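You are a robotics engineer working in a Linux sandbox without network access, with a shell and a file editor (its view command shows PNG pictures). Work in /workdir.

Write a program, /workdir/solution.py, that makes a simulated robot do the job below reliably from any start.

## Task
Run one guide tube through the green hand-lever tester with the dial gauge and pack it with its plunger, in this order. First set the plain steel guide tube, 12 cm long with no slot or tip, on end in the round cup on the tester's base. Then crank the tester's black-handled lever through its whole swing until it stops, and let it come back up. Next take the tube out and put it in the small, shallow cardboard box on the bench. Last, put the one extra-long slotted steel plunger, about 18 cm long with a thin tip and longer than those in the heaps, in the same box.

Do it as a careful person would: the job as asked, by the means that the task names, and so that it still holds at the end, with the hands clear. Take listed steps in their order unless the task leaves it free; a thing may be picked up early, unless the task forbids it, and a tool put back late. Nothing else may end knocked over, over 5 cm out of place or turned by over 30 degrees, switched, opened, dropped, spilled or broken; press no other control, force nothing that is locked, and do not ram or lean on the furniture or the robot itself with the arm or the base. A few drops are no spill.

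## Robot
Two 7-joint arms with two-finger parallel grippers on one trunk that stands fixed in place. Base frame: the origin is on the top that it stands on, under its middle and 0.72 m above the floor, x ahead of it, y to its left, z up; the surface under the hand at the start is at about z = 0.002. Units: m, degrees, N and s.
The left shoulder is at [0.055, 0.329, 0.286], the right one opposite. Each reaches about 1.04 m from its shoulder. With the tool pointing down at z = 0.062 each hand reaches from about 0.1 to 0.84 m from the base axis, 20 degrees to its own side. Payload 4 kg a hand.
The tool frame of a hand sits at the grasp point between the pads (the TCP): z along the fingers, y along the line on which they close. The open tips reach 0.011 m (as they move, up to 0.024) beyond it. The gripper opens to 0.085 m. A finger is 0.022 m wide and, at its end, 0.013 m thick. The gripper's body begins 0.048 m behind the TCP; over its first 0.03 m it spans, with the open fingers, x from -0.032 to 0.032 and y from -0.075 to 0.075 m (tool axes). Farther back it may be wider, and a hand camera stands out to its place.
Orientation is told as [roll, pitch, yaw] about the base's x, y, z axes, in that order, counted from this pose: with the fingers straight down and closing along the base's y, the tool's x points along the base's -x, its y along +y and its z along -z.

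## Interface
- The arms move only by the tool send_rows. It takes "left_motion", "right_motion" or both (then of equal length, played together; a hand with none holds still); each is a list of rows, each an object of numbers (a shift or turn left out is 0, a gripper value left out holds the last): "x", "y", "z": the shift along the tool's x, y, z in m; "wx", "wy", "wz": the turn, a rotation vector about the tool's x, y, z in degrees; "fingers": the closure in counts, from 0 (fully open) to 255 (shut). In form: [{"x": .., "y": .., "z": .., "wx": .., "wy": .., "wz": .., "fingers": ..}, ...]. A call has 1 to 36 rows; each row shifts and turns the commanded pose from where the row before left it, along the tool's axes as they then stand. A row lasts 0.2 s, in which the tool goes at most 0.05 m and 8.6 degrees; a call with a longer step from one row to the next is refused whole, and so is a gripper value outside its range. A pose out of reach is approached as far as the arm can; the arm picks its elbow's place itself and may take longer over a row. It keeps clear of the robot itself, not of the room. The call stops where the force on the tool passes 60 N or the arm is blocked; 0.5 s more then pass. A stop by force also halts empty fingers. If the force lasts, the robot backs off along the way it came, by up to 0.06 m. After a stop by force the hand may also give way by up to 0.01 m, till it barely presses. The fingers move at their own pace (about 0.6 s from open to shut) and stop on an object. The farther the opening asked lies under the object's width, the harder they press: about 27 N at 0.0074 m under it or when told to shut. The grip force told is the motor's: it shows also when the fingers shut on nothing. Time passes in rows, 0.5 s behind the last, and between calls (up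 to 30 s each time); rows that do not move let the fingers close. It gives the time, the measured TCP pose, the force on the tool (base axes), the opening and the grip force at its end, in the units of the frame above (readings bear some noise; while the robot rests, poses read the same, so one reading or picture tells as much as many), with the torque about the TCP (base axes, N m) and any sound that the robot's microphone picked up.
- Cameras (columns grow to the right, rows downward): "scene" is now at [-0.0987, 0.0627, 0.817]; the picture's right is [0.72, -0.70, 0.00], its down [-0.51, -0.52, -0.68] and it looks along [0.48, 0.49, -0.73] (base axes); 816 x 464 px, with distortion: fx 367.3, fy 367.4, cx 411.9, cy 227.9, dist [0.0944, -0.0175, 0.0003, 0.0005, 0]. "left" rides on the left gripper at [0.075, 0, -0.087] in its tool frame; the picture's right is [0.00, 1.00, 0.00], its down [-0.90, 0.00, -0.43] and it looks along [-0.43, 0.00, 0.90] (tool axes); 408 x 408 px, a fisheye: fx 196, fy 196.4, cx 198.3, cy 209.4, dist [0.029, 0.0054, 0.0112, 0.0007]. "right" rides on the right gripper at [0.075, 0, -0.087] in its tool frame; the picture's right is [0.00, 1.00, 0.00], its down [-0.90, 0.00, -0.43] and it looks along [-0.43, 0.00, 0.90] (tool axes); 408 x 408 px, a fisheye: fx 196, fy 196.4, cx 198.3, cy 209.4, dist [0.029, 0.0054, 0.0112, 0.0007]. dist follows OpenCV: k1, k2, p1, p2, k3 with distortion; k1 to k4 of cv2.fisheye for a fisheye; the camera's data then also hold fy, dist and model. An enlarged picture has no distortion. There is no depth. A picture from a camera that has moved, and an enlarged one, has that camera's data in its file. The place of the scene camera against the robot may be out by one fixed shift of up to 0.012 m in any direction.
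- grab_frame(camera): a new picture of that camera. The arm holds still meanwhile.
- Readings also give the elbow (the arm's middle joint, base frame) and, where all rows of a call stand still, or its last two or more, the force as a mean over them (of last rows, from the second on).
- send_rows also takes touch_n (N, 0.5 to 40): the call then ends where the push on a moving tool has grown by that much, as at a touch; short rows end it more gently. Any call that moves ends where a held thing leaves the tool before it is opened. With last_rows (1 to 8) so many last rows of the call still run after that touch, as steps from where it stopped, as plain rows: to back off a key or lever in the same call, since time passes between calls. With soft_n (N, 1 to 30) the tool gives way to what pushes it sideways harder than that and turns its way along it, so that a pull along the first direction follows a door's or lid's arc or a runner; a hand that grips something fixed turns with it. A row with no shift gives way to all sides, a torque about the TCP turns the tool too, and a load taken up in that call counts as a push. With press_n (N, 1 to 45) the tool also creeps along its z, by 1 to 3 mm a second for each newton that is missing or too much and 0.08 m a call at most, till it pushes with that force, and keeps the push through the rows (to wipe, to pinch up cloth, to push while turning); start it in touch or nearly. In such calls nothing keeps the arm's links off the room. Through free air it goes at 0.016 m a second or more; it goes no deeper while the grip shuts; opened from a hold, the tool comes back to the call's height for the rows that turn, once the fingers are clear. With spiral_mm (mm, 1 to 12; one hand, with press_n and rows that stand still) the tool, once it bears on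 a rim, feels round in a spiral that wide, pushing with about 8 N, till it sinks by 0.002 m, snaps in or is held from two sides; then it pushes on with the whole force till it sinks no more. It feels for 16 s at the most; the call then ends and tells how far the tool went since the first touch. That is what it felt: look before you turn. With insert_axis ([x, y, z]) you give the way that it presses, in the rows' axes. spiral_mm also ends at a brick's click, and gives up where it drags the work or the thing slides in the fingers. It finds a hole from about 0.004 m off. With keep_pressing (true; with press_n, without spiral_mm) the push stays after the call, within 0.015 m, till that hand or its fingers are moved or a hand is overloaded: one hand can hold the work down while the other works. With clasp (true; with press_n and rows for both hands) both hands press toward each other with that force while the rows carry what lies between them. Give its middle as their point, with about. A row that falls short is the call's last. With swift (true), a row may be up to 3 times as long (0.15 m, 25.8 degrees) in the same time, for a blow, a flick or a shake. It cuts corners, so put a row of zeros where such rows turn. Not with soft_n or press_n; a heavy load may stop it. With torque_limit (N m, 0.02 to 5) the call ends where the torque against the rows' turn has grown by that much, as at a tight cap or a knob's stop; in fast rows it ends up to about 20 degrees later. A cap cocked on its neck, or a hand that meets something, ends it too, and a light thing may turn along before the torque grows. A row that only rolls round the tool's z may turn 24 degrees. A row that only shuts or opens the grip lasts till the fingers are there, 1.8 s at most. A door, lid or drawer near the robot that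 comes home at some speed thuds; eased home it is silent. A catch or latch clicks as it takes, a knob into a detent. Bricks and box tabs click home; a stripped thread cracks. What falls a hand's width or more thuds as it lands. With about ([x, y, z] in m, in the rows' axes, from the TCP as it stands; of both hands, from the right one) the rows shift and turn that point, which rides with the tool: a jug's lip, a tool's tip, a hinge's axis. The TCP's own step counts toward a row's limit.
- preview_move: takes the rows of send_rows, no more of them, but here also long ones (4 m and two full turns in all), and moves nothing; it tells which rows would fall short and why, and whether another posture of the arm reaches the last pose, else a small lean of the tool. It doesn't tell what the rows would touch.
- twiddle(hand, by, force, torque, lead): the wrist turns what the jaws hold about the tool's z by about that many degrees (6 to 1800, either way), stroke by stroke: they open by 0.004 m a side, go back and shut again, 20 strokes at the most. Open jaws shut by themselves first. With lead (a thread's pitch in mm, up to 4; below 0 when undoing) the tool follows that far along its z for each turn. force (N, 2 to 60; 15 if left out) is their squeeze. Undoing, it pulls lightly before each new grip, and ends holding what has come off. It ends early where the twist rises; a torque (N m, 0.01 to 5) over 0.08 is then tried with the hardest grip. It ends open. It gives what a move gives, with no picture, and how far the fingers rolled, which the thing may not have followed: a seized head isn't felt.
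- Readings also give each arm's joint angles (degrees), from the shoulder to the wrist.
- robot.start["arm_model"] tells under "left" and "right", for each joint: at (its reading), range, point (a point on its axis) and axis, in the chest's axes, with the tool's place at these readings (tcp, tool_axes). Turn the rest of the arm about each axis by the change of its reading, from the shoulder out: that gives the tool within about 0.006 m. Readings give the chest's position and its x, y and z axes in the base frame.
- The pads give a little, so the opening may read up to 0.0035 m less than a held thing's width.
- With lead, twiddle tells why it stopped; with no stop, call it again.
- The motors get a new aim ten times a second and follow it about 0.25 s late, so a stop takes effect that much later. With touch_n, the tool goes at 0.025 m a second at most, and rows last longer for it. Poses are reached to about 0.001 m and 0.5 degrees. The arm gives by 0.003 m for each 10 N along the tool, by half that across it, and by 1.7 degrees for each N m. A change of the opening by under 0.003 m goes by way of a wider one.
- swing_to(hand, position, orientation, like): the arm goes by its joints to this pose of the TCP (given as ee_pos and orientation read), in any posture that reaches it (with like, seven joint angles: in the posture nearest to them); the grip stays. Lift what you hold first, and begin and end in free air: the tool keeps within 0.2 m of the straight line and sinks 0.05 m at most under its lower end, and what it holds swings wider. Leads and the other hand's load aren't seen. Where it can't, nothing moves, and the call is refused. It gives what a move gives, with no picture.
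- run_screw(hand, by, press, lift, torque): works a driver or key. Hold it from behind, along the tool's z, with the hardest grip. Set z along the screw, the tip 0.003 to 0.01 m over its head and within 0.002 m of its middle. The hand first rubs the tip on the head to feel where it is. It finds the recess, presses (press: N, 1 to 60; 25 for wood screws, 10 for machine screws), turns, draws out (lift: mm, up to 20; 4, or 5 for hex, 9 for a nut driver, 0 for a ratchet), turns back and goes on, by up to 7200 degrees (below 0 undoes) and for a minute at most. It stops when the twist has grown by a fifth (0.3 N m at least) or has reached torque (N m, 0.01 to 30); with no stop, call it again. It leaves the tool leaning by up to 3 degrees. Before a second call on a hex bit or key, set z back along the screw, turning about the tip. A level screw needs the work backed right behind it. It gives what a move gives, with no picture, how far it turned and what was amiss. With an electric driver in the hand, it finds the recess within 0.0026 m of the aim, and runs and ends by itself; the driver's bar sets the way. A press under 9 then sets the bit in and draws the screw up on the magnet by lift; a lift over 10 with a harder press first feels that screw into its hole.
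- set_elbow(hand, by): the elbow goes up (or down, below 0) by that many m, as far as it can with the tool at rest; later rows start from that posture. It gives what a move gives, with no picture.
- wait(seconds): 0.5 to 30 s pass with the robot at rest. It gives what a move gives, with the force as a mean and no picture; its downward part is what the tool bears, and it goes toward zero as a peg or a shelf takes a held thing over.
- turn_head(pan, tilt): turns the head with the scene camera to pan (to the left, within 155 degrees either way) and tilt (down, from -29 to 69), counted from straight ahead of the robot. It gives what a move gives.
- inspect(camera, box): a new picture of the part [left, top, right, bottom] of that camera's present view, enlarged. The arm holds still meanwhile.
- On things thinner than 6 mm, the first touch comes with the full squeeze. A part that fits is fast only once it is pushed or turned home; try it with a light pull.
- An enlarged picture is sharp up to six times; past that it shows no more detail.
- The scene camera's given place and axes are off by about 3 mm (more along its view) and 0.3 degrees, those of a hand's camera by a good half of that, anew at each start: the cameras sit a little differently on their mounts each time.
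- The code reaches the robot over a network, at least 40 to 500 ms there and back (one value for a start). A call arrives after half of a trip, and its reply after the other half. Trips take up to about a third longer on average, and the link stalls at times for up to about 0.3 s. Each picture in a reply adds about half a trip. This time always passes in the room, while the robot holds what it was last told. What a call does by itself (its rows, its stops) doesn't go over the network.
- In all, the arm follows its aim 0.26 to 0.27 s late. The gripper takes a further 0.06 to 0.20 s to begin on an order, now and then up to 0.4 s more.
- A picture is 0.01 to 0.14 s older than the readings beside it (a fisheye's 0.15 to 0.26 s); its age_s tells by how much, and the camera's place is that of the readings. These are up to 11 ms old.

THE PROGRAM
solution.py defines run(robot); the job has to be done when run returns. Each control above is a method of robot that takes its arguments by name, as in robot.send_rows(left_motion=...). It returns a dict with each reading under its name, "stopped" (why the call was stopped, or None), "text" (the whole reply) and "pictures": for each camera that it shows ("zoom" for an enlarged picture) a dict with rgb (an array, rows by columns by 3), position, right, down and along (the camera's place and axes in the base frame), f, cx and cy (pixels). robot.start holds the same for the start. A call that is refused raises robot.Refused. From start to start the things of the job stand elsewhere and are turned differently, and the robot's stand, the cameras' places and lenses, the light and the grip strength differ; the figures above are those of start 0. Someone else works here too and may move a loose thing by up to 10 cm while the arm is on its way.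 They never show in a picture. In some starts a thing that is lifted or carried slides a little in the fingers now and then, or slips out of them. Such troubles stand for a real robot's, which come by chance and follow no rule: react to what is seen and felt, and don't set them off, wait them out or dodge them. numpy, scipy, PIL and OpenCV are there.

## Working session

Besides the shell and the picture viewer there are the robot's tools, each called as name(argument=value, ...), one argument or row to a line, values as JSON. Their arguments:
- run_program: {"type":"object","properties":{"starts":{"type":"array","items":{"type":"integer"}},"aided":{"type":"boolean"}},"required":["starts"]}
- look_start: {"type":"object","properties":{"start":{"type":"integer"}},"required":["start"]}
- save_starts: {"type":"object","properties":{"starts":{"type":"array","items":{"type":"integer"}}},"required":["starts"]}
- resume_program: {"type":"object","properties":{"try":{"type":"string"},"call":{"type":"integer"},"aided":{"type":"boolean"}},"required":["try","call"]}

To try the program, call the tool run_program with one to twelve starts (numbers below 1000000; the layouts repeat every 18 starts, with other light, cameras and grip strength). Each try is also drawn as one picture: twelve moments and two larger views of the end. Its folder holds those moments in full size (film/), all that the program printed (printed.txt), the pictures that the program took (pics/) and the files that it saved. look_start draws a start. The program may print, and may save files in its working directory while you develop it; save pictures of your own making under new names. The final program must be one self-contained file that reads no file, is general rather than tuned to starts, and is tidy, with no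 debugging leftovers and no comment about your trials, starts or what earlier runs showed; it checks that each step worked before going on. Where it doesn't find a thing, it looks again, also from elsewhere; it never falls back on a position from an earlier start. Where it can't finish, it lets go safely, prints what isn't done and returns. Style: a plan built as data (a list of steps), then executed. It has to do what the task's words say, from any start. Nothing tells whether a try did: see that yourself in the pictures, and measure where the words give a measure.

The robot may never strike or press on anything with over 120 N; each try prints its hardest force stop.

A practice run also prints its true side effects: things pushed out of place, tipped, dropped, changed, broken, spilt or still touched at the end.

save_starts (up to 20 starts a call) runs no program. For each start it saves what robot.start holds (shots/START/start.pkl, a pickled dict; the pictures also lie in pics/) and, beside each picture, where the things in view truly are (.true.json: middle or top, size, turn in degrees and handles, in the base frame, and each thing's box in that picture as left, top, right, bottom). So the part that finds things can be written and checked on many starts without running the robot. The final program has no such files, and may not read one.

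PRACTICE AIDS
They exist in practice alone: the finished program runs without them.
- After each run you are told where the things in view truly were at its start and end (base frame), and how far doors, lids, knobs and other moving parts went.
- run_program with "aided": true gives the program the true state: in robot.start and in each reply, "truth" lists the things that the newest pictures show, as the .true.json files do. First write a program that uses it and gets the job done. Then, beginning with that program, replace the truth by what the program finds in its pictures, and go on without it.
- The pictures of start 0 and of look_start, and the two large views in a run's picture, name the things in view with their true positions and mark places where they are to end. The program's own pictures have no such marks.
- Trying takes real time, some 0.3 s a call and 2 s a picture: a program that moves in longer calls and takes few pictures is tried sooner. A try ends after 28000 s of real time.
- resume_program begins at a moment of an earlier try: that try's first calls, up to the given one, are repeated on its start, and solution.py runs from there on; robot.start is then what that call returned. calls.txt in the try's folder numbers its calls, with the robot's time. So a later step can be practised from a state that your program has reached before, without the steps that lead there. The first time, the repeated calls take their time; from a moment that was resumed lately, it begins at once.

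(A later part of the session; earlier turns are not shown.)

```bash
cd /workdir; cat src/e_hand.py src/f_job.py
```

```text
class Setback(Exception):
    """A step didn't go as planned."""


class Hand:
    """The left arm with its gripper and camera."""

    def __init__(self, robot):
        self.robot, self.reading = robot, robot.start
        self.arm = Arm(robot.start, "left")
        self.first_view = View(robot.start["pictures"]["left"], self.pose, self.width)

    @property
    def pose(self):
        return frame(self.reading["left_ee_pos"], tool_axes(*self.reading["left_orientation"]))

    @property
    def q(self):
        return np.radians(self.reading["left_joint angles"])

    @property
    def width(self):
        return self.reading["left_grip_width"]

    def holds(self, rod):
        return -0.004 < self.width - diameter(rod) < 0.0025

    def look(self, points=None):
        """A new picture, enlarged around the points if there are any."""
        if points is None:
            picture = self.robot.grab_frame(camera="left")["pictures"]["left"]
        else:
            pixels = self.first_view.project(carry_points(self.first_view.tool @ np.linalg.inv(self.pose), points))
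            middle, half = (pixels.min(0) + pixels.max(0)) / 2, max(np.ptp(pixels, axis=0).max() / 2, 34)
            box = np.clip(np.r_[middle - half, middle + half], 0, len(self.first_view.open))
            picture = self.robot.inspect(camera="left", box=[int(edge) for edge in box])["pictures"]["zoom"]
        return View(picture, self.pose, self.width, self.first_view.wood)

    def grip(self, opening):
        self.reading = self.robot.send_rows(left_motion=[{"fingers": round(255 * (1 - opening / 0.085))}])

    def swing(self, q):
        pose = self.arm.forward(q[None])[0][0]
        angles = Rotation.from_matrix(pose[:3, :3] @ FINGERS_DOWN).as_euler("xyz", degrees=True)
        self.reading = self.robot.swing_to(hand="left", position=pose[:3, 3].tolist(), orientation=angles.tolist(),
                                           like=np.degrees(q).tolist())
        if self.reading["stopped"]:
            raise Setback("a swing was stopped: " + self.reading["stopped"])

    def glide(self, corners, step=0.02, touch=None):
        """Leads the tool through poses, easing in and out; tells whether a touch ended the move."""
        dense = np.concatenate([[self.pose], subdivide(self.pose, corners, step / 6, 1.0)])
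        effort = np.r_[0, np.cumsum([max(far / step, angle / 5) for far, angle in map(gap, dense, dense[1:])])]
        count = int(np.ceil(effort[-1] + 2))
        pace = np.minimum(np.minimum(np.arange(count) + 1, count - np.arange(count)), 3)
        marks = np.searchsorted(effort, np.cumsum(pace) / pace.sum() * effort[-1] - 1e-9)
        poses = dense[np.r_[0, np.minimum(marks, len(dense) - 1)]]
        rows = []
        for change in np.linalg.inv(poses[:-1]) @ poses[1:]:
            values = np.r_[change[:3, 3], Rotation.from_matrix(change[:3, :3]).as_rotvec(degrees=True)]
            rows.append(dict(zip(("x", "y", "z", "wx", "wy", "wz"), values.tolist())))
        rows += [{"x": 0.0}] * 2
        options = {} if touch is None else {"touch_n": touch}
        for part in np.array_split(np.arange(len(rows)), -(-len(rows) // 36)):
            self.reading = self.robot.send_rows(left_motion=[rows[k] for k in part], **options)
            why = self.reading["stopped"]
            if why and "as much as was asked" in why:
                return True
            if why:
                raise Setback("a move was stopped: " + why)
        far, angle = gap(self.pose, corners[-1])
        if far > 0.012 or angle > 4:
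            raise Setback("the hand fell short of its aim")
        return False


CAMERA, SIGHT = np.array([0.075, 0, -0.087]), np.array([-0.3, 0, 0.954])
VIAS = [(0, 0)] + [far * heading(angle)[:2] for far in (0.06, 0.12) for angle in range(0, 360, 60)]
HEIGHTS = (0.05, 0.08, 0.11, 0.14, 0.18)


class Job:
    """The skills that the plan is made of."""

    def __init__(self, robot):
        self.robot, self.hand = robot, Hand(robot)
        self.bench = Bench(self.hand.arm)
        self.middle = self.bench.chart.points.mean((0, 1))
        self.load = None
        self.cup_bearing = self.cup_posture = self.empty_cup = None
        self.cranked = False

    def travel(self, goal):
        if goal is None:
            raise Setback("the arm can't get there")
        for refusals in range(6):
            routes = self.bench.routes(self.hand.q, goal, self.hand.width)
            route = next(islice(routes, refusals, None), None)
            if route is None:
                break
            try:
                for q in route:
                    self.hand.swing(q)
                return
            except self.robot.Refused:
                continue
        raise Setback("there is no clear way for the arm")

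    def look_down(self, target, far):
        """A picture of the bench from about that far above the target."""
        tilts = np.repeat([17, 0, 35, 55], 12)
        poses = level_frames([(0, 0, 0, 30 * k, tilt) for k, tilt in enumerate(tilts)])
        poses[:, :3, 3] = target * [1, 1, 0] - poses[:, :3, :3] @ (CAMERA + far * SIGHT)
        sight = [(*(CAMERA + share * far * SIGHT), -0.02) for share in np.linspace(0, 0.6, 6)]
        room = self.bench.room(poses, np.vstack([hand_spheres(0.085), sight]))
        cost = strain(room, 0.04, 0.08) + np.abs(tilts - 17) / 30
        self.travel(self.bench.best_entry(poses[:, None], cost, self.hand.q)[2])
        self.hand.grip(0.085)
        view = self.hand.look()
        self.bench.note_bare(view)
        return view

    def seek(self, name, spot, near=None):
        """Looks for a thing where it was last seen, then from several other places."""
        looks = [] if near is None else [(near, 0.32, 0.2), (near, 0.45, 0.35)]
        looks += [(self.middle + by, 0.45, 0.3) for by in ((0, 0, 0), (0.15, -0.1, 0), (-0.1, -0.15, 0), (0.15, 0.15, 0))]
        for target, far, reach in looks:
            try:
                place = spot(self.look_down(target, far), target, reach)
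            except Setback:
                continue
            if place is not None:
                return place
        raise Setback(f"the {name} is nowhere to be seen")

    def spot_rod(self, rod, view, middle, reach):
        """The plunger's body is much like the tube, so it is found first and left aside when the tube is wanted."""
        rods = self.bench.rods
        if rod is PLUNGER:
            return spot_rod(view, rod, middle, reach, self.bench)
        plunger = spot_rod(view, PLUNGER, middle, reach + 0.04, self.bench)
        if plunger is not None:
            rods[PLUNGER] = plunger
        return spot_rod(view, rod, middle, reach, self.bench, [(PLUNGER, rods[PLUNGER])] if PLUNGER in rods else [])

    def find_rod(self, rod):
        near = self.bench.rods[rod][:3, 3] if rod in self.bench.rods else None
        self.bench.rods[rod] = self.seek(rod.name, partial(self.spot_rod, rod), near)

    def find_box(self):
        self.bench.box = self.seek("box", spot_box, None if self.bench.box is None else self.bench.box[:3, 3])

    def survey(self):
        bench, view = self.bench, self.hand.first_view
        bench.note_bare(view)
        bench.tester = spot_tester(view, self.middle)
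        if bench.tester is None:
            bench.tester = self.seek("tester", lambda view, target, reach: spot_tester(view, target))
        bench.strip = spot_strip(view, self.middle)
        bench.box = spot_box(view, self.middle, 0.45)
        tube = self.spot_rod(TUBE, view, self.middle, 0.35)
        if tube is not None:
            bench.rods[TUBE] = tube
        self.measure_cup()

    def cup_middle(self):
        return carry_points(self.bench.tester, (CUP_FLOOR + TUBE.parts[0][1]) * UP)

    def look_at_cup(self):
        self.travel(self.cup_posture)
        self.hand.grip(0.085)
        return self.hand.look(corners_of(self.bench.tester, (-0.04, -0.04, 0.04), (0.04, 0.04, 0.17)))

    def measure_cup(self):
        """Chooses the side from which to work at the cup, and measures the tester from there."""
        bench, grip = self.bench, np.linalg.inv(hold_for(TUBE, 20))
        bearings = bearing_of(bench.tester) + np.arange(-105, 106, 10)
        spots = [standing_spot(self.cup_middle(), bearing) for bearing in bearings]
        paths = level_frames([resample([spot[0] + [0, 0, 0.06, 0, 0], *spot], 9) for spot in spots]) @ grip
        cost = strain(bench.room(paths, hand_spheres(0.06)).min(1), 0.005, 0.03)
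        _, choice, self.cup_posture = bench.best_entry(paths, cost, HOME)
        view = self.look_at_cup()
        tester = fit(view, view.light, rim_outline, bench.tester, (0.006, 0.006, 0.002, 0, 0, 0), (6, 3, 1.5))
        if tester[1].mean() < 0.2:
            raise Setback("the cup's rim can't be made out")
        wide = self.hand.look()
        plate, _ = fit(wide, ramp(wide.blue, 0.1, 0.4), cuboid_outline(*PLATE), tester[0], (0.002, 0.002, 0.002, 0, 0, 1), (2, 1))
        bench.tester = frame(tester[0][:3, 3] * [1, 1, 0], plate[:3, :3])
        self.cup_bearing, self.empty_cup = bearings[choice], view

    def cup_spots(self, rod):
        return [(standing_spot(self.cup_middle(), self.cup_bearing + by), abs(by) / 30) for by in (0, -10, 10)]

    def tube_stands(self):
        """Compares the cup with its picture when empty."""
        view, empty = self.look_at_cup(), self.empty_cup
        place, seen = standing_tube(view, empty, level_frames([*self.cup_middle(), self.cup_bearing, -90]))
        if seen:
            self.bench.rods[TUBE] = place
        return seen

    def grips(self, rod):
        """Ways to take a rod from where it is: (hold, spot)."""
        place = place_of(self.bench.rods[rod])
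        if place[4] < -80:
            return [(hold_for(rod, tilt, deeper=0.005), standing_spot(place[:3], self.cup_bearing + by))
                    for tilt in (20, 10) for by in (0, -10, 10)]
        if rod is TUBE:
            return [(hold_for(rod, tilt), lying_spot(place + [0, 0, 0, by, 0], 0.07)) for tilt in (20, 10, 30) for by in (0, 180)]
        return [(hold_for(rod, tilt, backward), lying_spot(place, 0.07)) for tilt in (0, 10, 20, 30, 40) for backward in (0, 1)]

    def choose_grip(self, rod, spots):
        """The grip from which the rod can be brought to one of the spots, and the posture to begin it in."""
        bench, paths, costs, grips = self.bench, [], [], []
        for hold, spot in self.grips(rod) if spots else []:
            grip, entry = np.linalg.inv(hold), resample([*spot, *spot[::-1]], 9)
            room = bench.room(level_frames(entry) @ grip, hand_spheres(diameter(rod) + 0.02), {rod}).min()
            if room < 0.001:
                continue
            cost, _, ways = bench.carries(rod, hold, spot[0], spots, VIAS[:1], HEIGHTS[-1:])
            paths += [level_frames(np.vstack([entry, way])) @ grip for way in ways]
            costs += list(cost + 2 * strain(room, 0.001, 0.012) + abs(hold[2, 0]))
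            grips += [(hold, spot)] * len(ways)
        cost, choice, q = bench.best_entry(np.array(paths), np.array(costs), self.hand.q)
        return (*grips[choice], q) if np.isfinite(cost) else None

    def pick_up(self, rod, spots_for):
        """Takes the rod; tells whether the grip suits the wanted spots, or only serves to lay the rod down elsewhere."""
        hand, bench = self.hand, self.bench
        for _ in range(4):
            planned = bench.rods[rod]
            choice = direct = self.choose_grip(rod, spots_for(rod))
            choice = choice or self.choose_grip(rod, bench.free_spots(rod, place_of(planned)))
            if choice is None:
                raise Setback(f"the hand can't get at the {rod.name}")
            hold, spot, q = choice
            self.travel(q)
            if spot[-1, 4] < -80:
                break
            hand.grip(0.06)
            seen = self.spot_rod(rod, hand.look(), planned[:3, 3], 0.13)
            if seen is None:
                self.find_rod(rod)
                continue
            bench.rods[rod] = seen
            place = place_of(seen)
            period = 360 / (3 - len(rod.parts))
            place[3] -= period * round((place[3] - spot[-1, 3]) / period)
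            if np.abs((place - spot[-1]) / [0.012, 0.012, 0.012, 6, 6]).max() < 1:
                spot = lying_spot(place, spot[0, 2] - spot[-1, 2])
                break
        else:
            raise Setback(f"the {rod.name} doesn't stay where it is seen")
        poses = level_frames(spot) @ np.linalg.inv(hold)
        hand.grip(diameter(rod) + 0.02)
        if hand.glide(poses[:2], 0.005, touch=4) or hand.glide(poses[2:], 0.003, touch=4):
            if gap(hand.pose, poses[2])[0] > 0.005:
                raise Setback(f"the hand met something on its way to the {rod.name}")
        hand.grip(0)
        if not hand.holds(rod):
            raise Setback(f"the fingers missed the {rod.name}")
        self.load = rod, hold
        self.carry(spot[1::-1], 0.012)
        return direct is not None

    def carry(self, places, step=0.018, touch=None):
        rod, hold = self.load
        try:
            touched = self.hand.glide(level_frames(places) @ np.linalg.inv(hold), step, touch)
        finally:
            self.bench.rods[rod] = self.hand.pose @ hold
        if not self.hand.holds(rod):
            raise Setback(f"the {rod.name} slipped out of the fingers")
        return touched

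    def bring_over(self, spots):
        """Carries the load to where the best of the spots begins; gives that spot and whether the way was a short one."""
        rod, hold = self.load
        start = place_of(self.hand.pose @ hold)
        if not spots:
            raise Setback(f"there is no room for the {rod.name}")
        cost, index, ways = self.bench.carries(rod, hold, start, spots, VIAS, HEIGHTS)
        for batch in np.array_split(np.argsort(cost), 1 + len(cost) // 130):
            paths = level_frames(ways[batch]) @ np.linalg.inv(hold)
            total = cost[batch] + self.bench.follow(np.tile(self.hand.q, (len(batch), 1)), paths, least=2.5)[0]
            if np.isfinite(total.min()):
                best = batch[total.argmin()]
                spot = spots[index[best]][0]
                self.carry(ways[best, 1:24])
                far, angle = gap(*level_frames([start, spot[0]]))
                return spot, far < 0.015 and angle < 8
        raise Setback(f"there is no clear way for the {rod.name}")

    def lower(self, spot):
        """Lowers the load onto the spot until it touches; tells how far above its rest it then is."""
        rod, _ = self.load
        down = np.array([0, 0, 1, 0, 0])
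        if not self.carry([spot[1], spot[2] + 0.012 * down], 0.005, touch=3):
            self.carry([spot[2] - 0.008 * down], 0.0012, touch=2.5)
        return self.bench.rods[rod][2, 3] - spot[2, 2]

    def let_go(self, spot):
        rod, hold = self.load
        self.load = None
        self.hand.grip(diameter(rod) + 0.008)
        if spot[-1, 4] < -80:
            self.hand.grip(0.05)
        self.hand.glide(level_frames(spot[1::-1]) @ np.linalg.inv(hold), 0.012)

    def set_aside(self):
        rod, hold = self.load
        spot, _ = self.bring_over(self.bench.free_spots(rod, place_of(self.hand.pose @ hold)))
        self.lower(spot)
        self.let_go(spot)

    def fetch(self, rod, spots_for):
        """Gets the rod into the hand, first shifting it to an easier place if no grip leads to the spots."""
        for _ in range(3):
            if self.pick_up(rod, spots_for):
                return
            self.set_aside()
        raise Setback(f"no grip on the {rod.name} leads to its place")

    def stand_tube(self):
        self.find_rod(TUBE)
        self.fetch(TUBE, self.cup_spots)
        spot, _ = self.bring_over(self.cup_spots(TUBE))
        for aside in (0, 0.006, -0.006):
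            shifted_spot = spot + [*(aside * heading(spot[0, 3])), 0, 0]
            self.carry(shifted_spot[1:2], 0.012)
            if self.lower(shifted_spot) < 0.014:
                self.let_go(shifted_spot)
                return
            self.carry(shifted_spot[1:2], 0.012)
        self.carry(spot[:1], 0.012)
        raise Setback("the tube doesn't go into the cup")

    def handle_is_up(self):
        rest = lever_frame(self.bench.tester, 0)
        view = self.hand.look(corners_of(rest, (0.11, -0.03, -0.03), (0.24, 0.03, 0.03)))
        place, drops = fit(view, ramp(view.light, -0.6, -1.6), rod_outline(HANDLE), rest, (0.003, 0.003, 0.003, 0, 0, 0), (6, 3))
        return np.median(drops) > 0.05 and gap(place, rest)[0] < 0.012

    def crank(self):
        hand, bench = self.hand, self.bench
        grips = np.array([frame((HANDLE.balance, 0, 0), turn((1, 0, 0), roll) @ turn((0, 1, 0), tilt)) @ frame(0.003 * UP)
                          for roll in range(-120, 121, 15) for tilt in (0, -20)])
        arc = np.array([lever_frame(bench.tester, angle) for angle in np.linspace(0, LEVER_SWING + 4, 13)])
        paths = np.array([[arc[0] @ grip @ frame(-0.09 * UP), *(arc @ grip)] for grip in grips])
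        cost = strain(bench.room(paths, hand_spheres(0.05), {HANDLE}).min(1), 0.01, 0.04)
        _, choice, q = bench.best_entry(paths, cost, hand.q, {HANDLE})
        self.travel(q)
        hand.grip(0.07)
        if not self.handle_is_up():
            raise Setback("the lever's handle isn't where it should be")
        if hand.glide(paths[choice, 1:2], 0.005, touch=5):
            raise Setback("the hand met something on its way to the lever")
        hand.grip(0)
        try:
            if not hand.holds(HANDLE):
                raise Setback("the fingers missed the lever's handle")
            self.swing_lever(np.linalg.inv(arc[0]) @ hand.pose)
        finally:
            hand.grip(0.07)
            hand.glide([hand.pose @ frame(-0.09 * UP)])

    def swing_lever(self, grip):
        """Pulls the gripped lever down until its stop is felt, and leads it back up."""
        hand, tester = self.hand, self.bench.tester

        def angle():
            x, _, z = carry_points(np.linalg.inv(lever_frame(tester, 0)), hand.pose[:3, 3])
            return np.degrees(np.arctan2(grip[2, 3], grip[0, 3]) - np.arctan2(z, x))

        def lead(to, step, touch=None):
            angles = np.linspace(angle(), to, int(abs(to - angle()) / 2) + 2)[1:]
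            return hand.glide([lever_frame(tester, degrees) @ grip for degrees in angles], step, touch)

        try:
            lead(LEVER_SWING - 10, 0.012)
            for _ in range(3):
                stopped = lead(LEVER_SWING + 10, 0.002, touch=10)
                self.cranked = stopped and angle() > LEVER_SWING - 2 and hand.holds(HANDLE)
                if self.cranked or not stopped:
                    break
        finally:
            lead(6, 0.012)
            lead(0.5, 0.003, touch=5)

    def lever_done(self):
        return self.cranked and self.handle_is_up()

    def pack(self, rod):
        self.find_box()
        if not (rod is TUBE and self.tube_stands()):
            self.find_rod(rod)
        self.fetch(rod, self.bench.box_spots)
        for _ in range(6):
            spot, settled = self.bring_over(self.bench.box_spots(rod))
            if settled:
                if self.lower(spot) < 0.02:
                    self.let_go(spot)
                    return
                self.carry(spot[:1], 0.012)
            box = spot_box(self.hand.look(), self.bench.box[:3, 3], 0.2)
            if box is None:
                raise Setback("the box isn't where it was")
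            self.bench.box = box
        raise Setback(f"the {rod.name} doesn't go into the box")

    def packed(self, *rods):
        self.find_box()
        box, view = self.bench.box, self.hand.look()
        for rod in rods:
            place = self.spot_rod(rod, view, box[:3, 3], 0.12)
            if place is None:
                return False
            self.bench.rods[rod] = place
            if beyond(box, BOX, rod_ends(rod, place)).max() > 0.002:
                return False
        return True

    def recover(self):
        """Leaves the hand empty and clear of things."""
        hand = self.hand
        if self.load and hand.holds(self.load[0]):
            try:
                self.set_aside()
            except Setback:
                if hand.holds(self.load[0]):
                    hand.glide([shifted(hand.pose, -0.25 * UP)], 0.004, touch=3)
        self.load = None
        hand.grip(max(hand.width + 0.01, 0.03) if hand.width < 0.07 else 0.085)
        if self.bench.room(hand.pose, hand_spheres(hand.width), floor=0.03) < 0.03:
            hand.glide([hand.pose @ frame(-0.07 * UP)], 0.005, touch=8)


Step = namedtuple("Step", "words act check")
PLAN = [
    Step("find the tester and its cup", Job.survey, lambda job: job.empty_cup is not None),
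    Step("set the guide tube on end in the cup", Job.stand_tube, Job.tube_stands),
    Step("crank the lever to its stop and let it come back up", Job.crank, Job.lever_done),
    Step("put the guide tube in the box", lambda job: job.pack(TUBE), lambda job: job.packed(TUBE)),
    Step("put the long plunger in the box", lambda job: job.pack(PLUNGER), lambda job: job.packed(PLUNGER, TUBE)),
]
ATTEMPTS = 5


def attempt(job, step):
    try:
        step.act(job)
        if step.check(job):
            return True
        print(f"{step.words}: the check failed")
    except (Setback, job.robot.Refused) as trouble:
        print(f"{step.words}: {trouble}")
    try:
        job.recover()
    except (Setback, job.robot.Refused) as trouble:
        print(f"while letting go: {trouble}")
    return False


def run(robot):
    job = Job(robot)
    for number, step in enumerate(PLAN):
        if not any(attempt(job, step) for _ in range(ATTEMPTS)):
            print("Not done: " + "; ".join(left.words for left in PLAN[number:]))
            return
        print("Done: " + step.words)
```

```bash
cd /workdir; cat src/z_dev.py; cat t3.py; cat cam.py | head -40; ls runs runs/006_start0 runs/006_start0/pics | head -80
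```

```text
# ---------------------------------------------------------------- development logging
import sys, time
from PIL import Image
LOG = open("log.txt", "w")
def log(*a):
    print(*a, file=LOG); LOG.flush()
np.set_printoptions(precision=4, suppress=True, linewidth=220)
TRUE = {}
class Spy:
    def __init__(self, robot):
        self.robot, self.start, self.Refused, self.n = robot, robot.start, robot.Refused, 0
        self.note("start", robot.start, {})
    def note(self, name, r, kw):
        std = ("stopped", "text", "truth", "pictures", "chest position", "chest axes", "head pan, tilt", "time_s", "arm_model")
        extra = {k: v for k, v in r.items() if k not in std and not k.startswith(("left_", "right_")) and "allow a turn" not in k}
        if "left_ee_pos" in r:
            self.pose = frame(r["left_ee_pos"], tool_axes(*r["left_orientation"]))
            if name not in ("grab_frame", "inspect"):
                log("%3d %-9s t%.1f" % (self.n, name, r["time_s"]), r["left_ee_pos"], r["left_orientation"], "w", r["left_grip_width"], "F", r["left_ft_force"],
                    "q", np.round(r["left_joint angles"]).astype(int), (r["stopped"] or "")[:70], extra or "")
        if name in ("grab_frame", "inspect"):
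            log("%3d %s" % (self.n, name))
        for t in r.get("truth", []):
            if t["name"] in ("guide tube", "long plunger", "pack box", "tester's cup"):
                c = t.get("centre", t.get("top")); key = (c, t["yaw"], t.get("tilt"))
                if TRUE.get(t["name"]) != key:
                    log("        TRUE", t["name"], key, "in tool", carry_points(np.linalg.inv(self.pose), c))
                TRUE[t["name"]] = key
            if t["name"] == "tester lever" and abs(t["now"]) > 0.3:
                log("        TRUE lever", t["now"])
    def __getattr__(self, name):
        def call(**kw):
            self.n += 1
            try:
                r = getattr(self.robot, name)(**kw)
            except self.Refused as e:
                log("REFUSED", name, e); raise
            self.note(name, r, kw)
            return r
        return call
def show(x):
    if isinstance(x, np.ndarray) and x.shape == (4, 4):
        return "[%.4f %.4f %.4f b%.1f p%.1f]" % (*x[:3, 3], bearing_of(x), np.degrees(np.arcsin(np.clip(x[2, 0], -1, 1))))
    if isinstance(x, (tuple, list)):
        return "(" + " ".join(show(v) for v in x) + ")"
    if isinstance(x, np.ndarray):
        return str(x.round(3).tolist()) if x.size < 20 else "~"
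    return "%.3f" % x if isinstance(x, float) else str(x)
def traced(owner, name):
    f = owner[name] if isinstance(owner, dict) else getattr(owner, name)
    def g(*a, **k):
        t = time.process_time(); r = f(*a, **k)
        log("      >", name, *[x.name for x in a if isinstance(x, Rod)], show(r), "%.1fs" % (time.process_time() - t))
        if name == "standing_tube":
            log("        fill", show(a[0].fill)); Image.fromarray((a[0].change * 255).astype(np.uint8)).save("change_%d.png" % (time.process_time() * 10))
        return r
    owner.__setitem__(name, g) if isinstance(owner, dict) else setattr(owner, name, g)
for name in ("search", "fit", "standing_tube"):
    traced(globals(), name)
for name in ("choose_grip", "bring_over", "lower", "handle_is_up", "packed", "spot_rod"):
    traced(Job, name)
_lower = Job.lower
def lower(self, spot):
    rod, hold = self.load
    place = self.hand.pose @ hold
    log("      HOLD", rod.name, show(hold))
    self.hand.look(corners_of(place, (rod.parts[0][0] - .012, -.01, 0), (rod.parts[-1][1] + .012, .01, 0)))
    for end in rod_ends(rod, place):
        self.hand.look(np.array([end + .014 * place[:3, 0], end - .014 * place[:3, 0]]))
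    return _lower(self, spot)
Job.lower = lower
_run, _print = run, print
def print(*a, **k):
    if "file" not in k: log("####", *a)
    _print(*a, **k)
def run(robot):
    _run(Spy(robot))
from dev import *
def yaw(T): return np.degrees(np.arctan2(T[1,0],T[0,0]))
def wrap(a,p): return (a+p/2)%p-p/2
for s in range(18):
    t0=time.time()
    v=view_of('shots/%d/pics/000_left'%s); T=truth_of(s); cup=np.array(T["tester's cup"]['top'])
    mid=(0.42,0.36)
    p,a=search(v,v.paint,Chart(mid,.42,.005,.022),tester_pattern,.18,range(0,360,6))
    p,d=fit(v,v.paint,cuboid_outline(*PLATE),p,(.006,.006,0,0,0,3),(3,1.5,1))
    out='%2d T %.2f %s %4.1f'%(s,a,((p[:2,3]-cup[:2])*1e3).round(1),yaw(p))
    p,a=search(v,v.dark,Chart(mid,.42,.004,.01),cuboid_pattern(*STRIP,.006),.16,range(0,180,5))
    p,d=fit(v,v.dark,cuboid_outline(*STRIP),p,(.006,.004,0,0,0,3),(2,1))
    out+=' S %.2f %s %4.1f'%(a,((p[:2,3]-cup[:2])*1e3).round(),wrap(yaw(p)-90,180))
    p,a=search(v,v.card,Chart(mid,.42,.005,.03),cuboid_pattern(*BOX,.015),.16,range(0,180,6))
    p,d=fit(v,v.card,cuboid_outline(*BOX),p,(.008,.008,0,0,0,5),(3,1.5,1))
    b=T['pack box']
    out+=' B %.2f %s %4.1f %.2f'%(a,((p[:2,3]-b['top'][:2])*1e3).round(1),wrap(yaw(p)-b['yaw'],180),d.min())
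    allowed=True
    for rod,y0,n in ((PLUNGER,90,360),(TUBE,0,180)):
        ch=Chart(mid,.42,.003,rod.parts[0][2])
        p,a=search(v,v.steel,ch,rod_pattern(rod),.115,range(0,n,5),allowed)
        p,d=fit(v,v.steel,rod_outline(rod),shifted(p,UP*rod.parts[0][2]),(.004,.003,0,0,0,3),(2,1))
        allowed=np.linalg.norm(ch.points-p[:3,3]+.03*p[:3,0],axis=-1)>.03
        out+=' %s %.2f %s %4.1f'%(rod.name[0],a,((p[:2,3]-T[rod.name]['centre'][:2])*1e3).round(1),wrap(yaw(p)-y0,n))
    print(out,'%.1fs'%(time.time()-t0))
import numpy as np, cv2, json
from PIL import Image
class View:
    def __init__(s,p):
        s.rgb=p.get('rgb'); s.o=np.array(p['position'],float)
        s.M=np.array([p['right'],p['down'],p['along']],float)
        s.fx=p['f']; s.fy=p.get('fy',p['f']); s.cx=p['cx']; s.cy=p['cy']
        s.dist=np.array(p['dist']) if 'dist' in p else None; s.model=p.get('model')
    def proj(s,P):
        c=(np.asarray(P,float)-s.o)@s.M.T
        x,y,z=c[...,0],c[...,1],c[...,2]
        if s.model=='fisheye':
            r=np.hypot(x,y)+1e-12; t=np.arctan2(r,z); k=s.dist; t2=t*t
            d=t*(1+t2*(k[0]+t2*(k[1]+t2*(k[2]+t2*k[3]))))/r
            u,v=x*d,y*d
        else:
            u,v=x/z,y/z
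            if s.dist is not None:
                k1,k2,p1,p2,k3=s.dist; r2=u*u+v*v; g=1+r2*(k1+r2*(k2+r2*k3))
                u,v=u*g+2*p1*u*v+p2*(r2+2*u*u), v*g+p1*(r2+2*v*v)+2*p2*u*v
        return np.stack([u*s.fx+s.cx,v*s.fy+s.cy],-1)
    def ray(s,uv):
        uv=np.asarray(uv,float); u=(uv[...,0]-s.cx)/s.fx; v=(uv[...,1]-s.cy)/s.fy
        if s.model=='fisheye':
            d=np.hypot(u,v)+1e-12; t=d.copy(); k=s.dist
            for _ in range(12):
                t2=t*t; t=d/(1+t2*(k[0]+t2*(k[1]+t2*(k[2]+t2*k[3]))))
            c=np.stack([u/d*np.sin(t),v/d*np.sin(t),np.cos(t)],-1)
        else:
            x,y=u,v
            if s.dist is not None:
                k1,k2,p1,p2,k3=s.dist
                for _ in range(20):
                    r2=x*x+y*y; g=1+r2*(k1+r2*(k2+r2*k3))
                    x,y=(u-2*p1*x*y-p2*(r2+2*x*x))/g,(v-p1*(r2+2*y*y)-2*p2*x*y)/g
            c=np.stack([x,y,np.ones_like(x)],-1); c/=np.linalg.norm(c,axis=-1,keepdims=True)
        return c@s.M
    def hit(s,uv,z=0,axis=2):
        d=s.ray(uv); return s.o+d*((z-s.o[axis])/d[...,axis])[...,None]
def load(f):
runs:
002_start1
003_start1
004_start1
005_start1
006_start0
006_start10
006_start11
006_start12
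006_start2
006_start3
006_start4
006_start5
006_start6
006_start7
006_start8
006_start9
007_start1
008_start1

runs/006_start0:
calls.txt
film
film.png
pics
printed.txt
solution.py

runs/006_start0/pics:
000_left.json
000_left.png
000_right.json
000_right.png
000_scene.json
000_scene.png
003_left.json
003_left.png
006_left.json
006_left.png
010_left.json
010_left.png
014_left.json
014_left.png
015_zoom.json
015_zoom.png
017_left.json
017_left.png
018_zoom.json
018_zoom.png
021_left.json
021_left.png
022_zoom.json
022_zoom.png
024_left.json
024_left.png
025_zoom.json
025_zoom.png
033_left.json
033_left.png
034_zoom.json
034_zoom.png
041_left.json
041_left.png
042_zoom.json
042_zoom.png
044_left.json
044_left.png
045_zoom.json
045_zoom.png
048_left.json
048_left.png
049_zoom.json
049_zoom.png
051_left.json
051_left.png
052_zoom.json
052_zoom.png
057_left.json
057_left.png
061_left.json
```

View /workdir/start0/pics/000_scene.png

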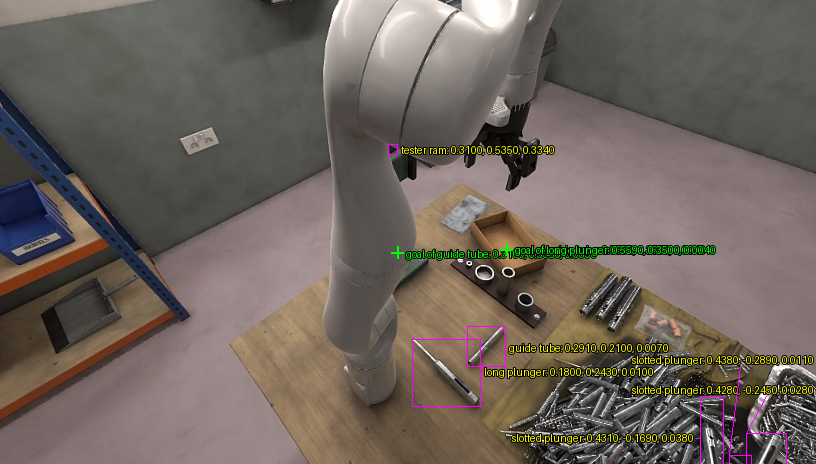

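```bash
cd /workdir; sed -i 's/^def wrap(a,p)/def wrapp(a,p)/' dev.py; sed -i '/^def wrap/d; s/wrap(/wrapp(/g' t3.py; python3 fake.py v 2 2>&1 | tail -60; python3 t3.py | head -18
```

```text
start 2
   swing [-14.   6.  -8.  88.  -7.  75. -32.] [0.481 0.339 0.385] [  13.    6. -141.]
   swing [ 9. 51. 19. 88. 36. 92. 39.] [0.388 0.557 0.216] [ -0. -70. 135.]
  cup bearing -45.0 [ 9. 51. 19. 88. 36. 92. 39.]
   swing [-18.   9.   0. 119. -12.  66. 145.] [0.313 0.348 0.215] [-0. 17. 60.]
  grip guide tube ('tilt 30 back 0', [0.291, 0.31, 0.007, 180.0, 0.0], [-27.0, 44.0, -45.0, 112.0, 23.0, 67.0, 148.0]) 0.4s
   swing [-27.  44. -45. 112.  23.  67. 148.] [0.311 0.31  0.098] [ 0. 30.  0.]
   rows 15 [-25.  50. -42. 113.  28.  61. 145.] [0.311 0.31  0.048] [ 0. 30. -0.] margin 27
   rows 11 [-24.  53. -40. 114.  29.  58. 145.] [0.311 0.31  0.028] [-0. 30. -0.] margin 30
   rows 10 [-27.  44. -45. 112.  23.  67. 148.] [0.311 0.31  0.098] [-0. 30. -0.] margin 27
   rows 19 [-32.  20. -14. 124.  41.  32.  91.] [0.39  0.545 0.14 ] [  0. -19.  74.] margin 21
   rows 18 [-0. 50.  7. 91. 38. 86. 32.] [0.388 0.557 0.16 ] [ -0. -60. 135.] margin 20
   rows 12 [ -6.  45.  10. 103.  44.  75.  31.] [0.325 0.62  0.16 ] [  0. -60. 135.] margin 32
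   rows 11 [ -6.  49.  10. 103.  44.  72.  29.] [0.325 0.62  0.13 ] [  0. -60. 135.] margin 42
   rows 21 [ -6.  52.  10. 103.  44.  71.  27.] [0.325 0.62  0.11 ] [  0. -60. 135.] margin 42
   rows 16 [ 0. 50.  7. 91. 38. 86. 32.] [0.388 0.557 0.16 ] [  0. -60. 135.] margin 31
   swing [ 9. 51. 19. 88. 36. 92. 39.] [0.388 0.557 0.216] [ -0. -70. 135.]
   swing [-22.  10. -14.  91.   4.  85.  -4.] [0.398 0.4   0.334] [  -2.   -6. -168.]
   swing [-94. -43. -38. 115.  17.  41. -50.] [0.245 0.595 0.538] [ 16.  69. -75.]
   rows 23 [-107.  -35.  -44.  119.   21.   25.  -53.] [0.248 0.68  0.507] [ 16.  69. -75.] margin 26
   rows 23 [-148.  -56. -100.   95.   32.   51.  -32.] [0.426 0.68  0.406] [ -81.   24. -158.] margin 26
   rows 36 [-152.  -65. -107.   95.   35.   52.  -26.] [0.443 0.68  0.346] [ -88.    5. -160.] margin 23
   rows 26 [-111.  -34.  -51.  116.   24.   28.  -54.] [0.266 0.68  0.508] [ -1.  70. -91.] margin 24
   rows 10 [-107.  -34.  -44.  119.   23.   25.  -55.] [0.249 0.68  0.507] [ 15.  69. -76.] margin 26
   rows 9 [-94. -43. -38. 115.  18.  41. -52.] [0.246 0.595 0.538] [ 15.  69. -76.] margin 26
   swing [-48. -11. -22. 106.   2.  45.  -4.] [0.448 0.513 0.425] [  -4.   39. -153.]
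   swing [-18.  19.  -0. 105.  -8.  41.  23.] [0.528 0.452 0.215] [   0.   17. -180.]
   swing [-10.  23.   4. 100.   2.  57.  27.] [0.478 0.441 0.196] [ -3.  -1. 166.]
   swing [ 9. 51. 19. 88. 36. 92. 39.] [0.388 0.557 0.216] [ -0. -70. 135.]
  grip guide tube ('tilt 10 back 0', [0.31, 0.635, 0.098, -35.0, -90.0], [15.0, 75.0, 46.0, 74.0, 16.0, 94.0, 54.0]) 0.4s
   swing [15. 75. 46. 74. 16. 94. 54.] [0.396 0.575 0.151] [  0. -80. 145.]
   rows 23 [13. 72. 48. 90. 19. 79. 52.] [0.322 0.626 0.151] [ -0. -80. 145.] margin 23
   rows 19 [13. 77. 46. 88. 17. 78. 49.] [0.322 0.626 0.109] [ -0. -80. 145.] margin 38
   rows 15 [15. 75. 46. 74. 16. 94. 54.] [0.396 0.575 0.151] [ -0. -80. 145.] margin 23
   rows 27 [ 18.  38.  50. 104. -40.  45.  21.] [0.535 0.463 0.126] [  -0.   10. -151.] margin 18
   rows 5 [ 18.  38.  50. 104. -40.  45.  21.] [0.535 0.463 0.126] [  -0.   10. -151.] margin 41
   rows 22 [ 12.  46.  40. 108. -50.  34.  30.] [0.535 0.463 0.038] [  -0.   10. -151.] margin 37
   rows 21 [ 10.  47.  38. 109. -53.  31.  32.] [0.535 0.463 0.018] [   0.   10. -151.] margin 36
   rows 14 [ 18.  38.  50. 104. -40.  45.  21.] [0.535 0.463 0.126] [   0.   10. -151.] margin 36
   swing [-18.  19.  -0. 105.  -8.  41.  23.] [0.528 0.452 0.215] [   0.   17. -180.]
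   swing [-18.  19.  -0. 105.  -8.  41.  23.] [0.528 0.452 0.215] [   0.   17. -180.]
   swing [-59.  36. -54. 109.  14.  82. 147.] [0.274 0.397 0.191] [-0. 35. 30.]
  grip long plunger None 0.1s
  grip long plunger None 0.2s
  SETBACK the hand can't get at the long plunger
  robot time 154 cpu 8 margin 18 [[0.022, -0.024, 0.003, -168.0, 0.0], [0.407, -0.01, 0.01, -107.0, 0.0]]
 0 T 0.74 [-1.2 -1.2]  0.6 S 0.62 [ 125. -246.]  0.3 B 0.79 [ 0.4 -2.4] -0.4 0.26 l 0.59 [ 1.9 -2.3]  0.3 g 0.64 [ 1.2 -1.2]  0.6 5.5s
 1 T 0.61 [ 0.2 -4.9] -0.8 S 0.61 [ 123. -249.]  0.4 B 0.72 [-4.7 -5.1]  0.4 0.21 l 0.59 [ 1.7 -2.5] -0.1 g 0.63 [ 0.4 -2.3] -0.5 5.4s
 2 T 0.66 [ 0.6 -2.7]  0.3 S 0.67 [ 126. -249.]  0.5 B 0.72 [ 1.  -2.1]  1.1 0.32 l 0.61 [ 2.4 -3.1] -0.2 g 0.67 [ 2.7 -2.2] -0.1 5.4s
 3 T 0.77 [-6.5 -0.1]  0.5 S 0.64 [ 120. -245.]  0.4 B 0.80 [-7.7  0.9] -1.2 0.28 l 0.62 [-2.9 -1.3]  0.0 g 0.57 [-3.1 -0.2]  0.8 5.6s
 4 T 0.78 [-4.5 -1.2]  0.1 S 0.68 [ 121. -246.]  0.3 B 0.81 [-4.8 -1.4] -0.1 0.42 l 0.61 [-2.9 -1.8] -0.1 g 0.60 [-3.  -1.2] -0.1 5.4s
 5 T 0.70 [-1.6 -1.3] -0.1 S 0.69 [ 123. -246.]  0.4 B 0.81 [-3.5 -0.6] -0.2 0.15 l 0.51 [ 1.4 -0.6]  0.2 g 0.54 [0.4 0.2] -0.2 5.8s
 6 T 0.71 [-0.2  0.1] -0.1 S 0.67 [ 124. -247.] -0.3 B 0.78 [ 0.5 -2.1] -1.0 0.29 l 0.55 [ 0.2 -0.6]  0.0 g 0.53 [-0.5 -1. ]  0.4 5.8s
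 7 T 0.76 [-4.  -0.9]  0.3 S 0.69 [ 123. -245.]  0.6 B 0.79 [-3.9 -1.3] -0.6 0.53 l 0.52 [-1. -2.]  0.1 g 0.49 [-0.9 -1.2] -0.1 5.7s
 8 T 0.70 [-3.2  0.7]  0.5 S 0.63 [ 123. -245.] -0.3 B 0.75 [-3.6 -0.5]  0.7 0.23 l 0.57 [-0.3 -0.9] -0.0 g 0.57 [-1.   0.1]  0.3 7.0s
 9 T 0.78 [-1.   2.2]  0.3 S 0.67 [ 125. -244.]  0.5 B 0.77 [0.7 2. ] -0.1 0.34 l 0.59 [1.8 0.9]  0.6 g 0.62 [0.9 1.2] -0.0 6.5s
10 T 0.70 [-3.  -0.3]  0.1 S 0.66 [ 124. -246.]  0.6 B 0.83 [-1.3 -0.6]  1.0 0.41 l 0.52 [-0.1 -1.7] -0.5 g 0.55 [-0.7 -0.9]  0.4 5.9s
11 T 0.70 [-0.1  1.6] -0.6 S 0.69 [ 124. -246.] -0.1 B 0.79 [-0.3 -1. ] -0.5 0.10 l 0.57 [-0.  -0.1] -0.3 g 0.58 [-0.3  0.3] -0.3 6.0s
12 T 0.69 [-0.8 -0.3] -0.2 S 0.69 [ 124. -245.] -0.0 B 0.80 [-3.2 -1.1] -0.3 0.49 l 0.58 [ 0.6 -0. ] -0.1 g 0.62 [0.  0.8] -0.0 6.1s
13 T 0.73 [-2.8  2.7] -0.1 S 0.68 [ 123. -244.]  0.3 B 0.78 [-1.8  1.6]  1.1 0.41 l 0.52 [-0.9  1.9] -0.0 g 0.50 [-1.   1.8]  0.3 6.4s
14 T 0.67 [-2.6  0.5] -0.3 S 0.66 [ 121. -246.]  0.3 B 0.75 [-3.9  0. ] -0.0 0.31 l 0.62 [-1.5  1. ] -0.4 g 0.66 [-1.6  0.3] -0.6 5.8s
15 T 0.77 [-1.7 -0.9]  0.0 S 0.64 [ 123. -246.]  0.3 B 0.80 [-2.8 -0.8]  0.4 0.51 l 0.59 [-0.  -0.9]  0.7 g 0.54 [ 0.1 -0.7]  0.3 5.8s
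16 T 0.75 [-4.9  0.2]  0.1 S 0.65 [ 120. -247.]  0.1 B 0.81 [-5.9 -2.2]  0.7 0.16 l 0.61 [-3.5 -1.7] -0.6 g 0.67 [-3.3 -1.3]  0.9 6.1s
17 T 0.75 [-5.8  0.5]  0.3 S 0.69 [ 120. -246.]  0.4 B 0.79 [-5.9  0.9] -0.4 0.23 l 0.55 [-3.6 -1.2] -0.5 g 0.56 [-3.2 -0.6]  0.5 6.2s
```

```bash
cd /workdir; (python3 fake.py q 0 1 2 3 4 5 6 7 8 > /tmp/f1.txt 2>&1 &  python3 fake.py q 9 10 11 12 13 14 15 16 17 > /tmp/f2.txt 2>&1; wait); cat /tmp/f1.txt /tmp/f2.txt | grep -v "guide tube" | cut -c1-170
```

```text
start 0
  cup bearing -45.0 [29. 55. 37. 87. 20. 94. 46.]
  grip long plunger ('tilt 40 back 0', [0.18, 0.243, 0.01, 90.0, 0.0], [88.0, 37.0, 25.0, 126.0, 3.0, 57.0, -155.0]) 0.6s
  robot time 194 cpu 12 margin 17 [[0.022, 0.024, 0.003, 168.0, -0.0], [-0.001, 0.001, 0.006, -152.0, 0.0]]
start 1
  cup bearing -45.0 [16. 59. 35. 76. 27. 93. 52.]
  grip long plunger ('tilt 40 back 0', [0.23, 0.343, 0.01, 90.0, 0.0], [53.0, 32.0, 0.0, 137.0, -149.0, -49.0, 9.0]) 0.7s
  robot time 195 cpu 14 margin 5 [[-0.022, -0.024, 0.003, -12.0, 0.0], [-0.001, 0.001, 0.006, -152.0, -0.0]]
start 2
  cup bearing -45.0 [ 9. 51. 19. 88. 36. 92. 39.]
  grip long plunger None 0.1s
  grip long plunger None 0.3s
  SETBACK the hand can't get at the long plunger
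  robot time 154 cpu 9 margin 18 [[0.022, -0.024, 0.003, -168.0, 0.0], [0.407, -0.01, 0.01, -107.0, 0.0]]
start 3
  cup bearing -45.0 [24. 55. 37. 88. 24. 90. 47.]
  grip long plunger ('tilt 40 back 0', [0.18, 0.293, 0.01, 90.0, 0.0], [47.0, 36.0, -26.0, 133.0, -150.0, -59.0, -10.0]) 0.6s
  SETBACK there is no clear way for the arm
  robot time 147 cpu 11 margin 16 [[-0.022, 0.024, 0.003, 12.0, 0.0], [-0.416, -0.114, 0.01, 107.0, 0.0]]
start 4
  cup bearing -75.0 [ 24.  43.   0. 107.  47.  90.  23.]
  grip long plunger ('tilt 40 back 0', [0.23, 0.243, 0.01, 90.0, 0.0], [45.0, 39.0, -24.0, 121.0, -149.0, -67.0, -3.0]) 0.8s
  robot time 188 cpu 13 margin 16 [[-0.022, -0.024, 0.003, -12.0, 0.0], [-0.001, -0.001, 0.006, 152.0, -0.0]]
start 5
  cup bearing -75.0 [ 46.  48.  42. 112.  36.  67.  43.]
  grip long plunger ('tilt 40 back 0', [0.23, 0.293, 0.01, 90.0, 0.0], [77.0, 36.0, 26.0, 130.0, 12.0, 50.0, -152.0]) 0.8s
  robot time 196 cpu 12 margin 14 [[-0.022, 0.024, 0.003, 12.0, 0.0], [0.001, -0.001, 0.006, 28.0, -0.0]]
start 6
  cup bearing -45.0 [24. 55. 37. 88. 24. 90. 47.]
  grip long plunger ('tilt 40 back 0', [0.18, 0.293, 0.01, 90.0, 0.0], [47.0, 36.0, -26.0, 133.0, -150.0, -59.0, -10.0]) 0.6s
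  SETBACK there is no clear way for the arm
  robot time 148 cpu 10 margin 16 [[0.022, 0.024, 0.003, 168.0, 0.0], [0.012, 0.418, 0.01, -8.0, 0.0]]
start 7
  cup bearing -75.0 [ 24.  43.   0. 107.  47.  90.  23.]
  grip long plunger ('tilt 20 back 0', [0.23, 0.243, 0.01, 90.0, 0.0], [53.0, 22.0, 0.0, 134.0, 18.0, 41.0, -158.0]) 0.7s
  robot time 189 cpu 11 margin 8 [[-0.022, 0.024, 0.003, 12.0, 0.0], [0.001, -0.001, 0.006, 28.0, 0.0]]
start 8
  cup bearing -45.0 [24. 55. 37. 88. 24. 90. 47.]
  grip long plunger None 0.3s
  grip long plunger ('tilt 40 back 0', [0.18, 0.293, 0.01, 90.0, 0.0], [47.0, 36.0, -26.0, 133.0, -150.0, -59.0, -10.0]) 0.4s
  SETBACK there is no clear way for the arm
  robot time 152 cpu 10 margin 16 [[-0.022, 0.024, 0.003, 12.0, 0.0], [-0.409, -0.059, 0.01, 79.0, 0.0]]
start 9
  cup bearing -75.0 [ 24.  43.   0. 107.  47.  90.  23.]
  grip long plunger ('tilt 40 back 0', [0.23, 0.243, 0.01, 90.0, 0.0], [45.0, 39.0, -24.0, 121.0, -149.0, -67.0, -3.0]) 0.8s
  robot time 199 cpu 14 margin 16 [[-0.022, -0.024, 0.003, -12.0, 0.0], [0.001, 0.001, 0.006, -28.0, 0.0]]
start 10
  cup bearing -75.0 [ 24.  43.   0. 107.  47.  90.  23.]
  grip long plunger ('tilt 40 back 0', [0.23, 0.243, 0.01, 90.0, 0.0], [80.0, 38.0, 24.0, 122.0, 8.0, 57.0, -152.0]) 0.7s
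  robot time 188 cpu 11 margin 16 [[-0.022, 0.024, 0.003, 12.0, 0.0], [0.001, -0.001, 0.006, 28.0, -0.0]]
start 11
  cup bearing -45.0 [24. 55. 37. 88. 24. 90. 47.]
  grip long plunger ('tilt 40 back 0', [0.18, 0.293, 0.01, 90.0, 0.0], [86.0, 35.0, 27.0, 134.0, 6.0, 50.0, -154.0]) 0.7s
  robot time 195 cpu 12 margin 10 [[-0.022, 0.024, 0.003, 12.0, 0.0], [0.001, -0.001, 0.006, 28.0, 0.0]]
start 12
  cup bearing -45.0 [24. 55. 37. 88. 24. 90. 47.]
  grip long plunger ('tilt 40 back 0', [0.18, 0.293, 0.01, 90.0, 0.0], [47.0, 36.0, -26.0, 133.0, -150.0, -59.0, -10.0]) 0.4s
  SETBACK there is no clear way for the arm
  robot time 149 cpu 10 margin 16 [[0.022, 0.024, 0.003, 168.0, 0.0], [-0.275, 0.347, 0.01, 27.0, 0.0]]
start 13
  cup bearing -75.0 [ 46.  48.  42. 112.  36.  67.  43.]
  grip long plunger ('tilt 40 back 0', [0.23, 0.293, 0.01, 90.0, 0.0], [40.0, 37.0, -25.0, 129.0, -145.0, -62.0, -5.0]) 0.9s
  SETBACK there is no clear way for the arm
  robot time 148 cpu 12 margin 14 [[-0.022, -0.024, 0.003, -12.0, -0.0], [0.343, -0.206, 0.01, -130.0, 0.0]]
start 14
  cup bearing -45.0 [ 9. 51. 19. 88. 36. 92. 39.]
  grip long plunger None 0.1s
  grip long plunger None 0.1s
  SETBACK the hand can't get at the long plunger
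  robot time 150 cpu 9 margin 19 [[0.022, 0.024, 0.003, 168.0, 0.0], [-0.339, 0.291, 0.01, 36.0, 0.0]]
start 15
  cup bearing -75.0 [ 46.  48.  42. 112.  36.  67.  43.]
  grip long plunger ('tilt 40 back 0', [0.23, 0.293, 0.01, 90.0, 0.0], [40.0, 37.0, -25.0, 129.0, -145.0, -62.0, -5.0]) 0.7s
  SETBACK there is no clear way for the arm
  robot time 146 cpu 10 margin 14 [[0.022, -0.024, 0.003, -168.0, -0.0], [-0.255, 0.351, 0.01, 33.0, 0.0]]
start 16
  cup bearing -45.0 [24. 55. 37. 89. 24. 90. 47.]
  grip long plunger ('tilt 40 back 0', [0.18, 0.293, 0.01, 90.0, 0.0], [47.0, 36.0, -26.0, 133.0, -150.0, -59.0, -10.0]) 0.7s
  SETBACK there is no clear way for the arm
  robot time 144 cpu 10 margin 16 [[0.022, -0.024, 0.003, -168.0, -0.0], [0.436, 0.048, 0.01, -80.0, 0.0]]
start 17
  cup bearing -45.0 [24. 55. 37. 88. 24. 90. 47.]
  grip long plunger ('tilt 40 back 0', [0.18, 0.293, 0.01, 90.0, 0.0], [67.0, 33.0, 0.0, 133.0, -161.0, -53.0, 7.0]) 0.7s
  SETBACK there is no clear way for the arm
  robot time 149 cpu 10 margin 16 [[0.022, 0.024, 0.003, 168.0, 0.0], [-0.104, 0.445, 0.01, 7.0, 0.0]]
```

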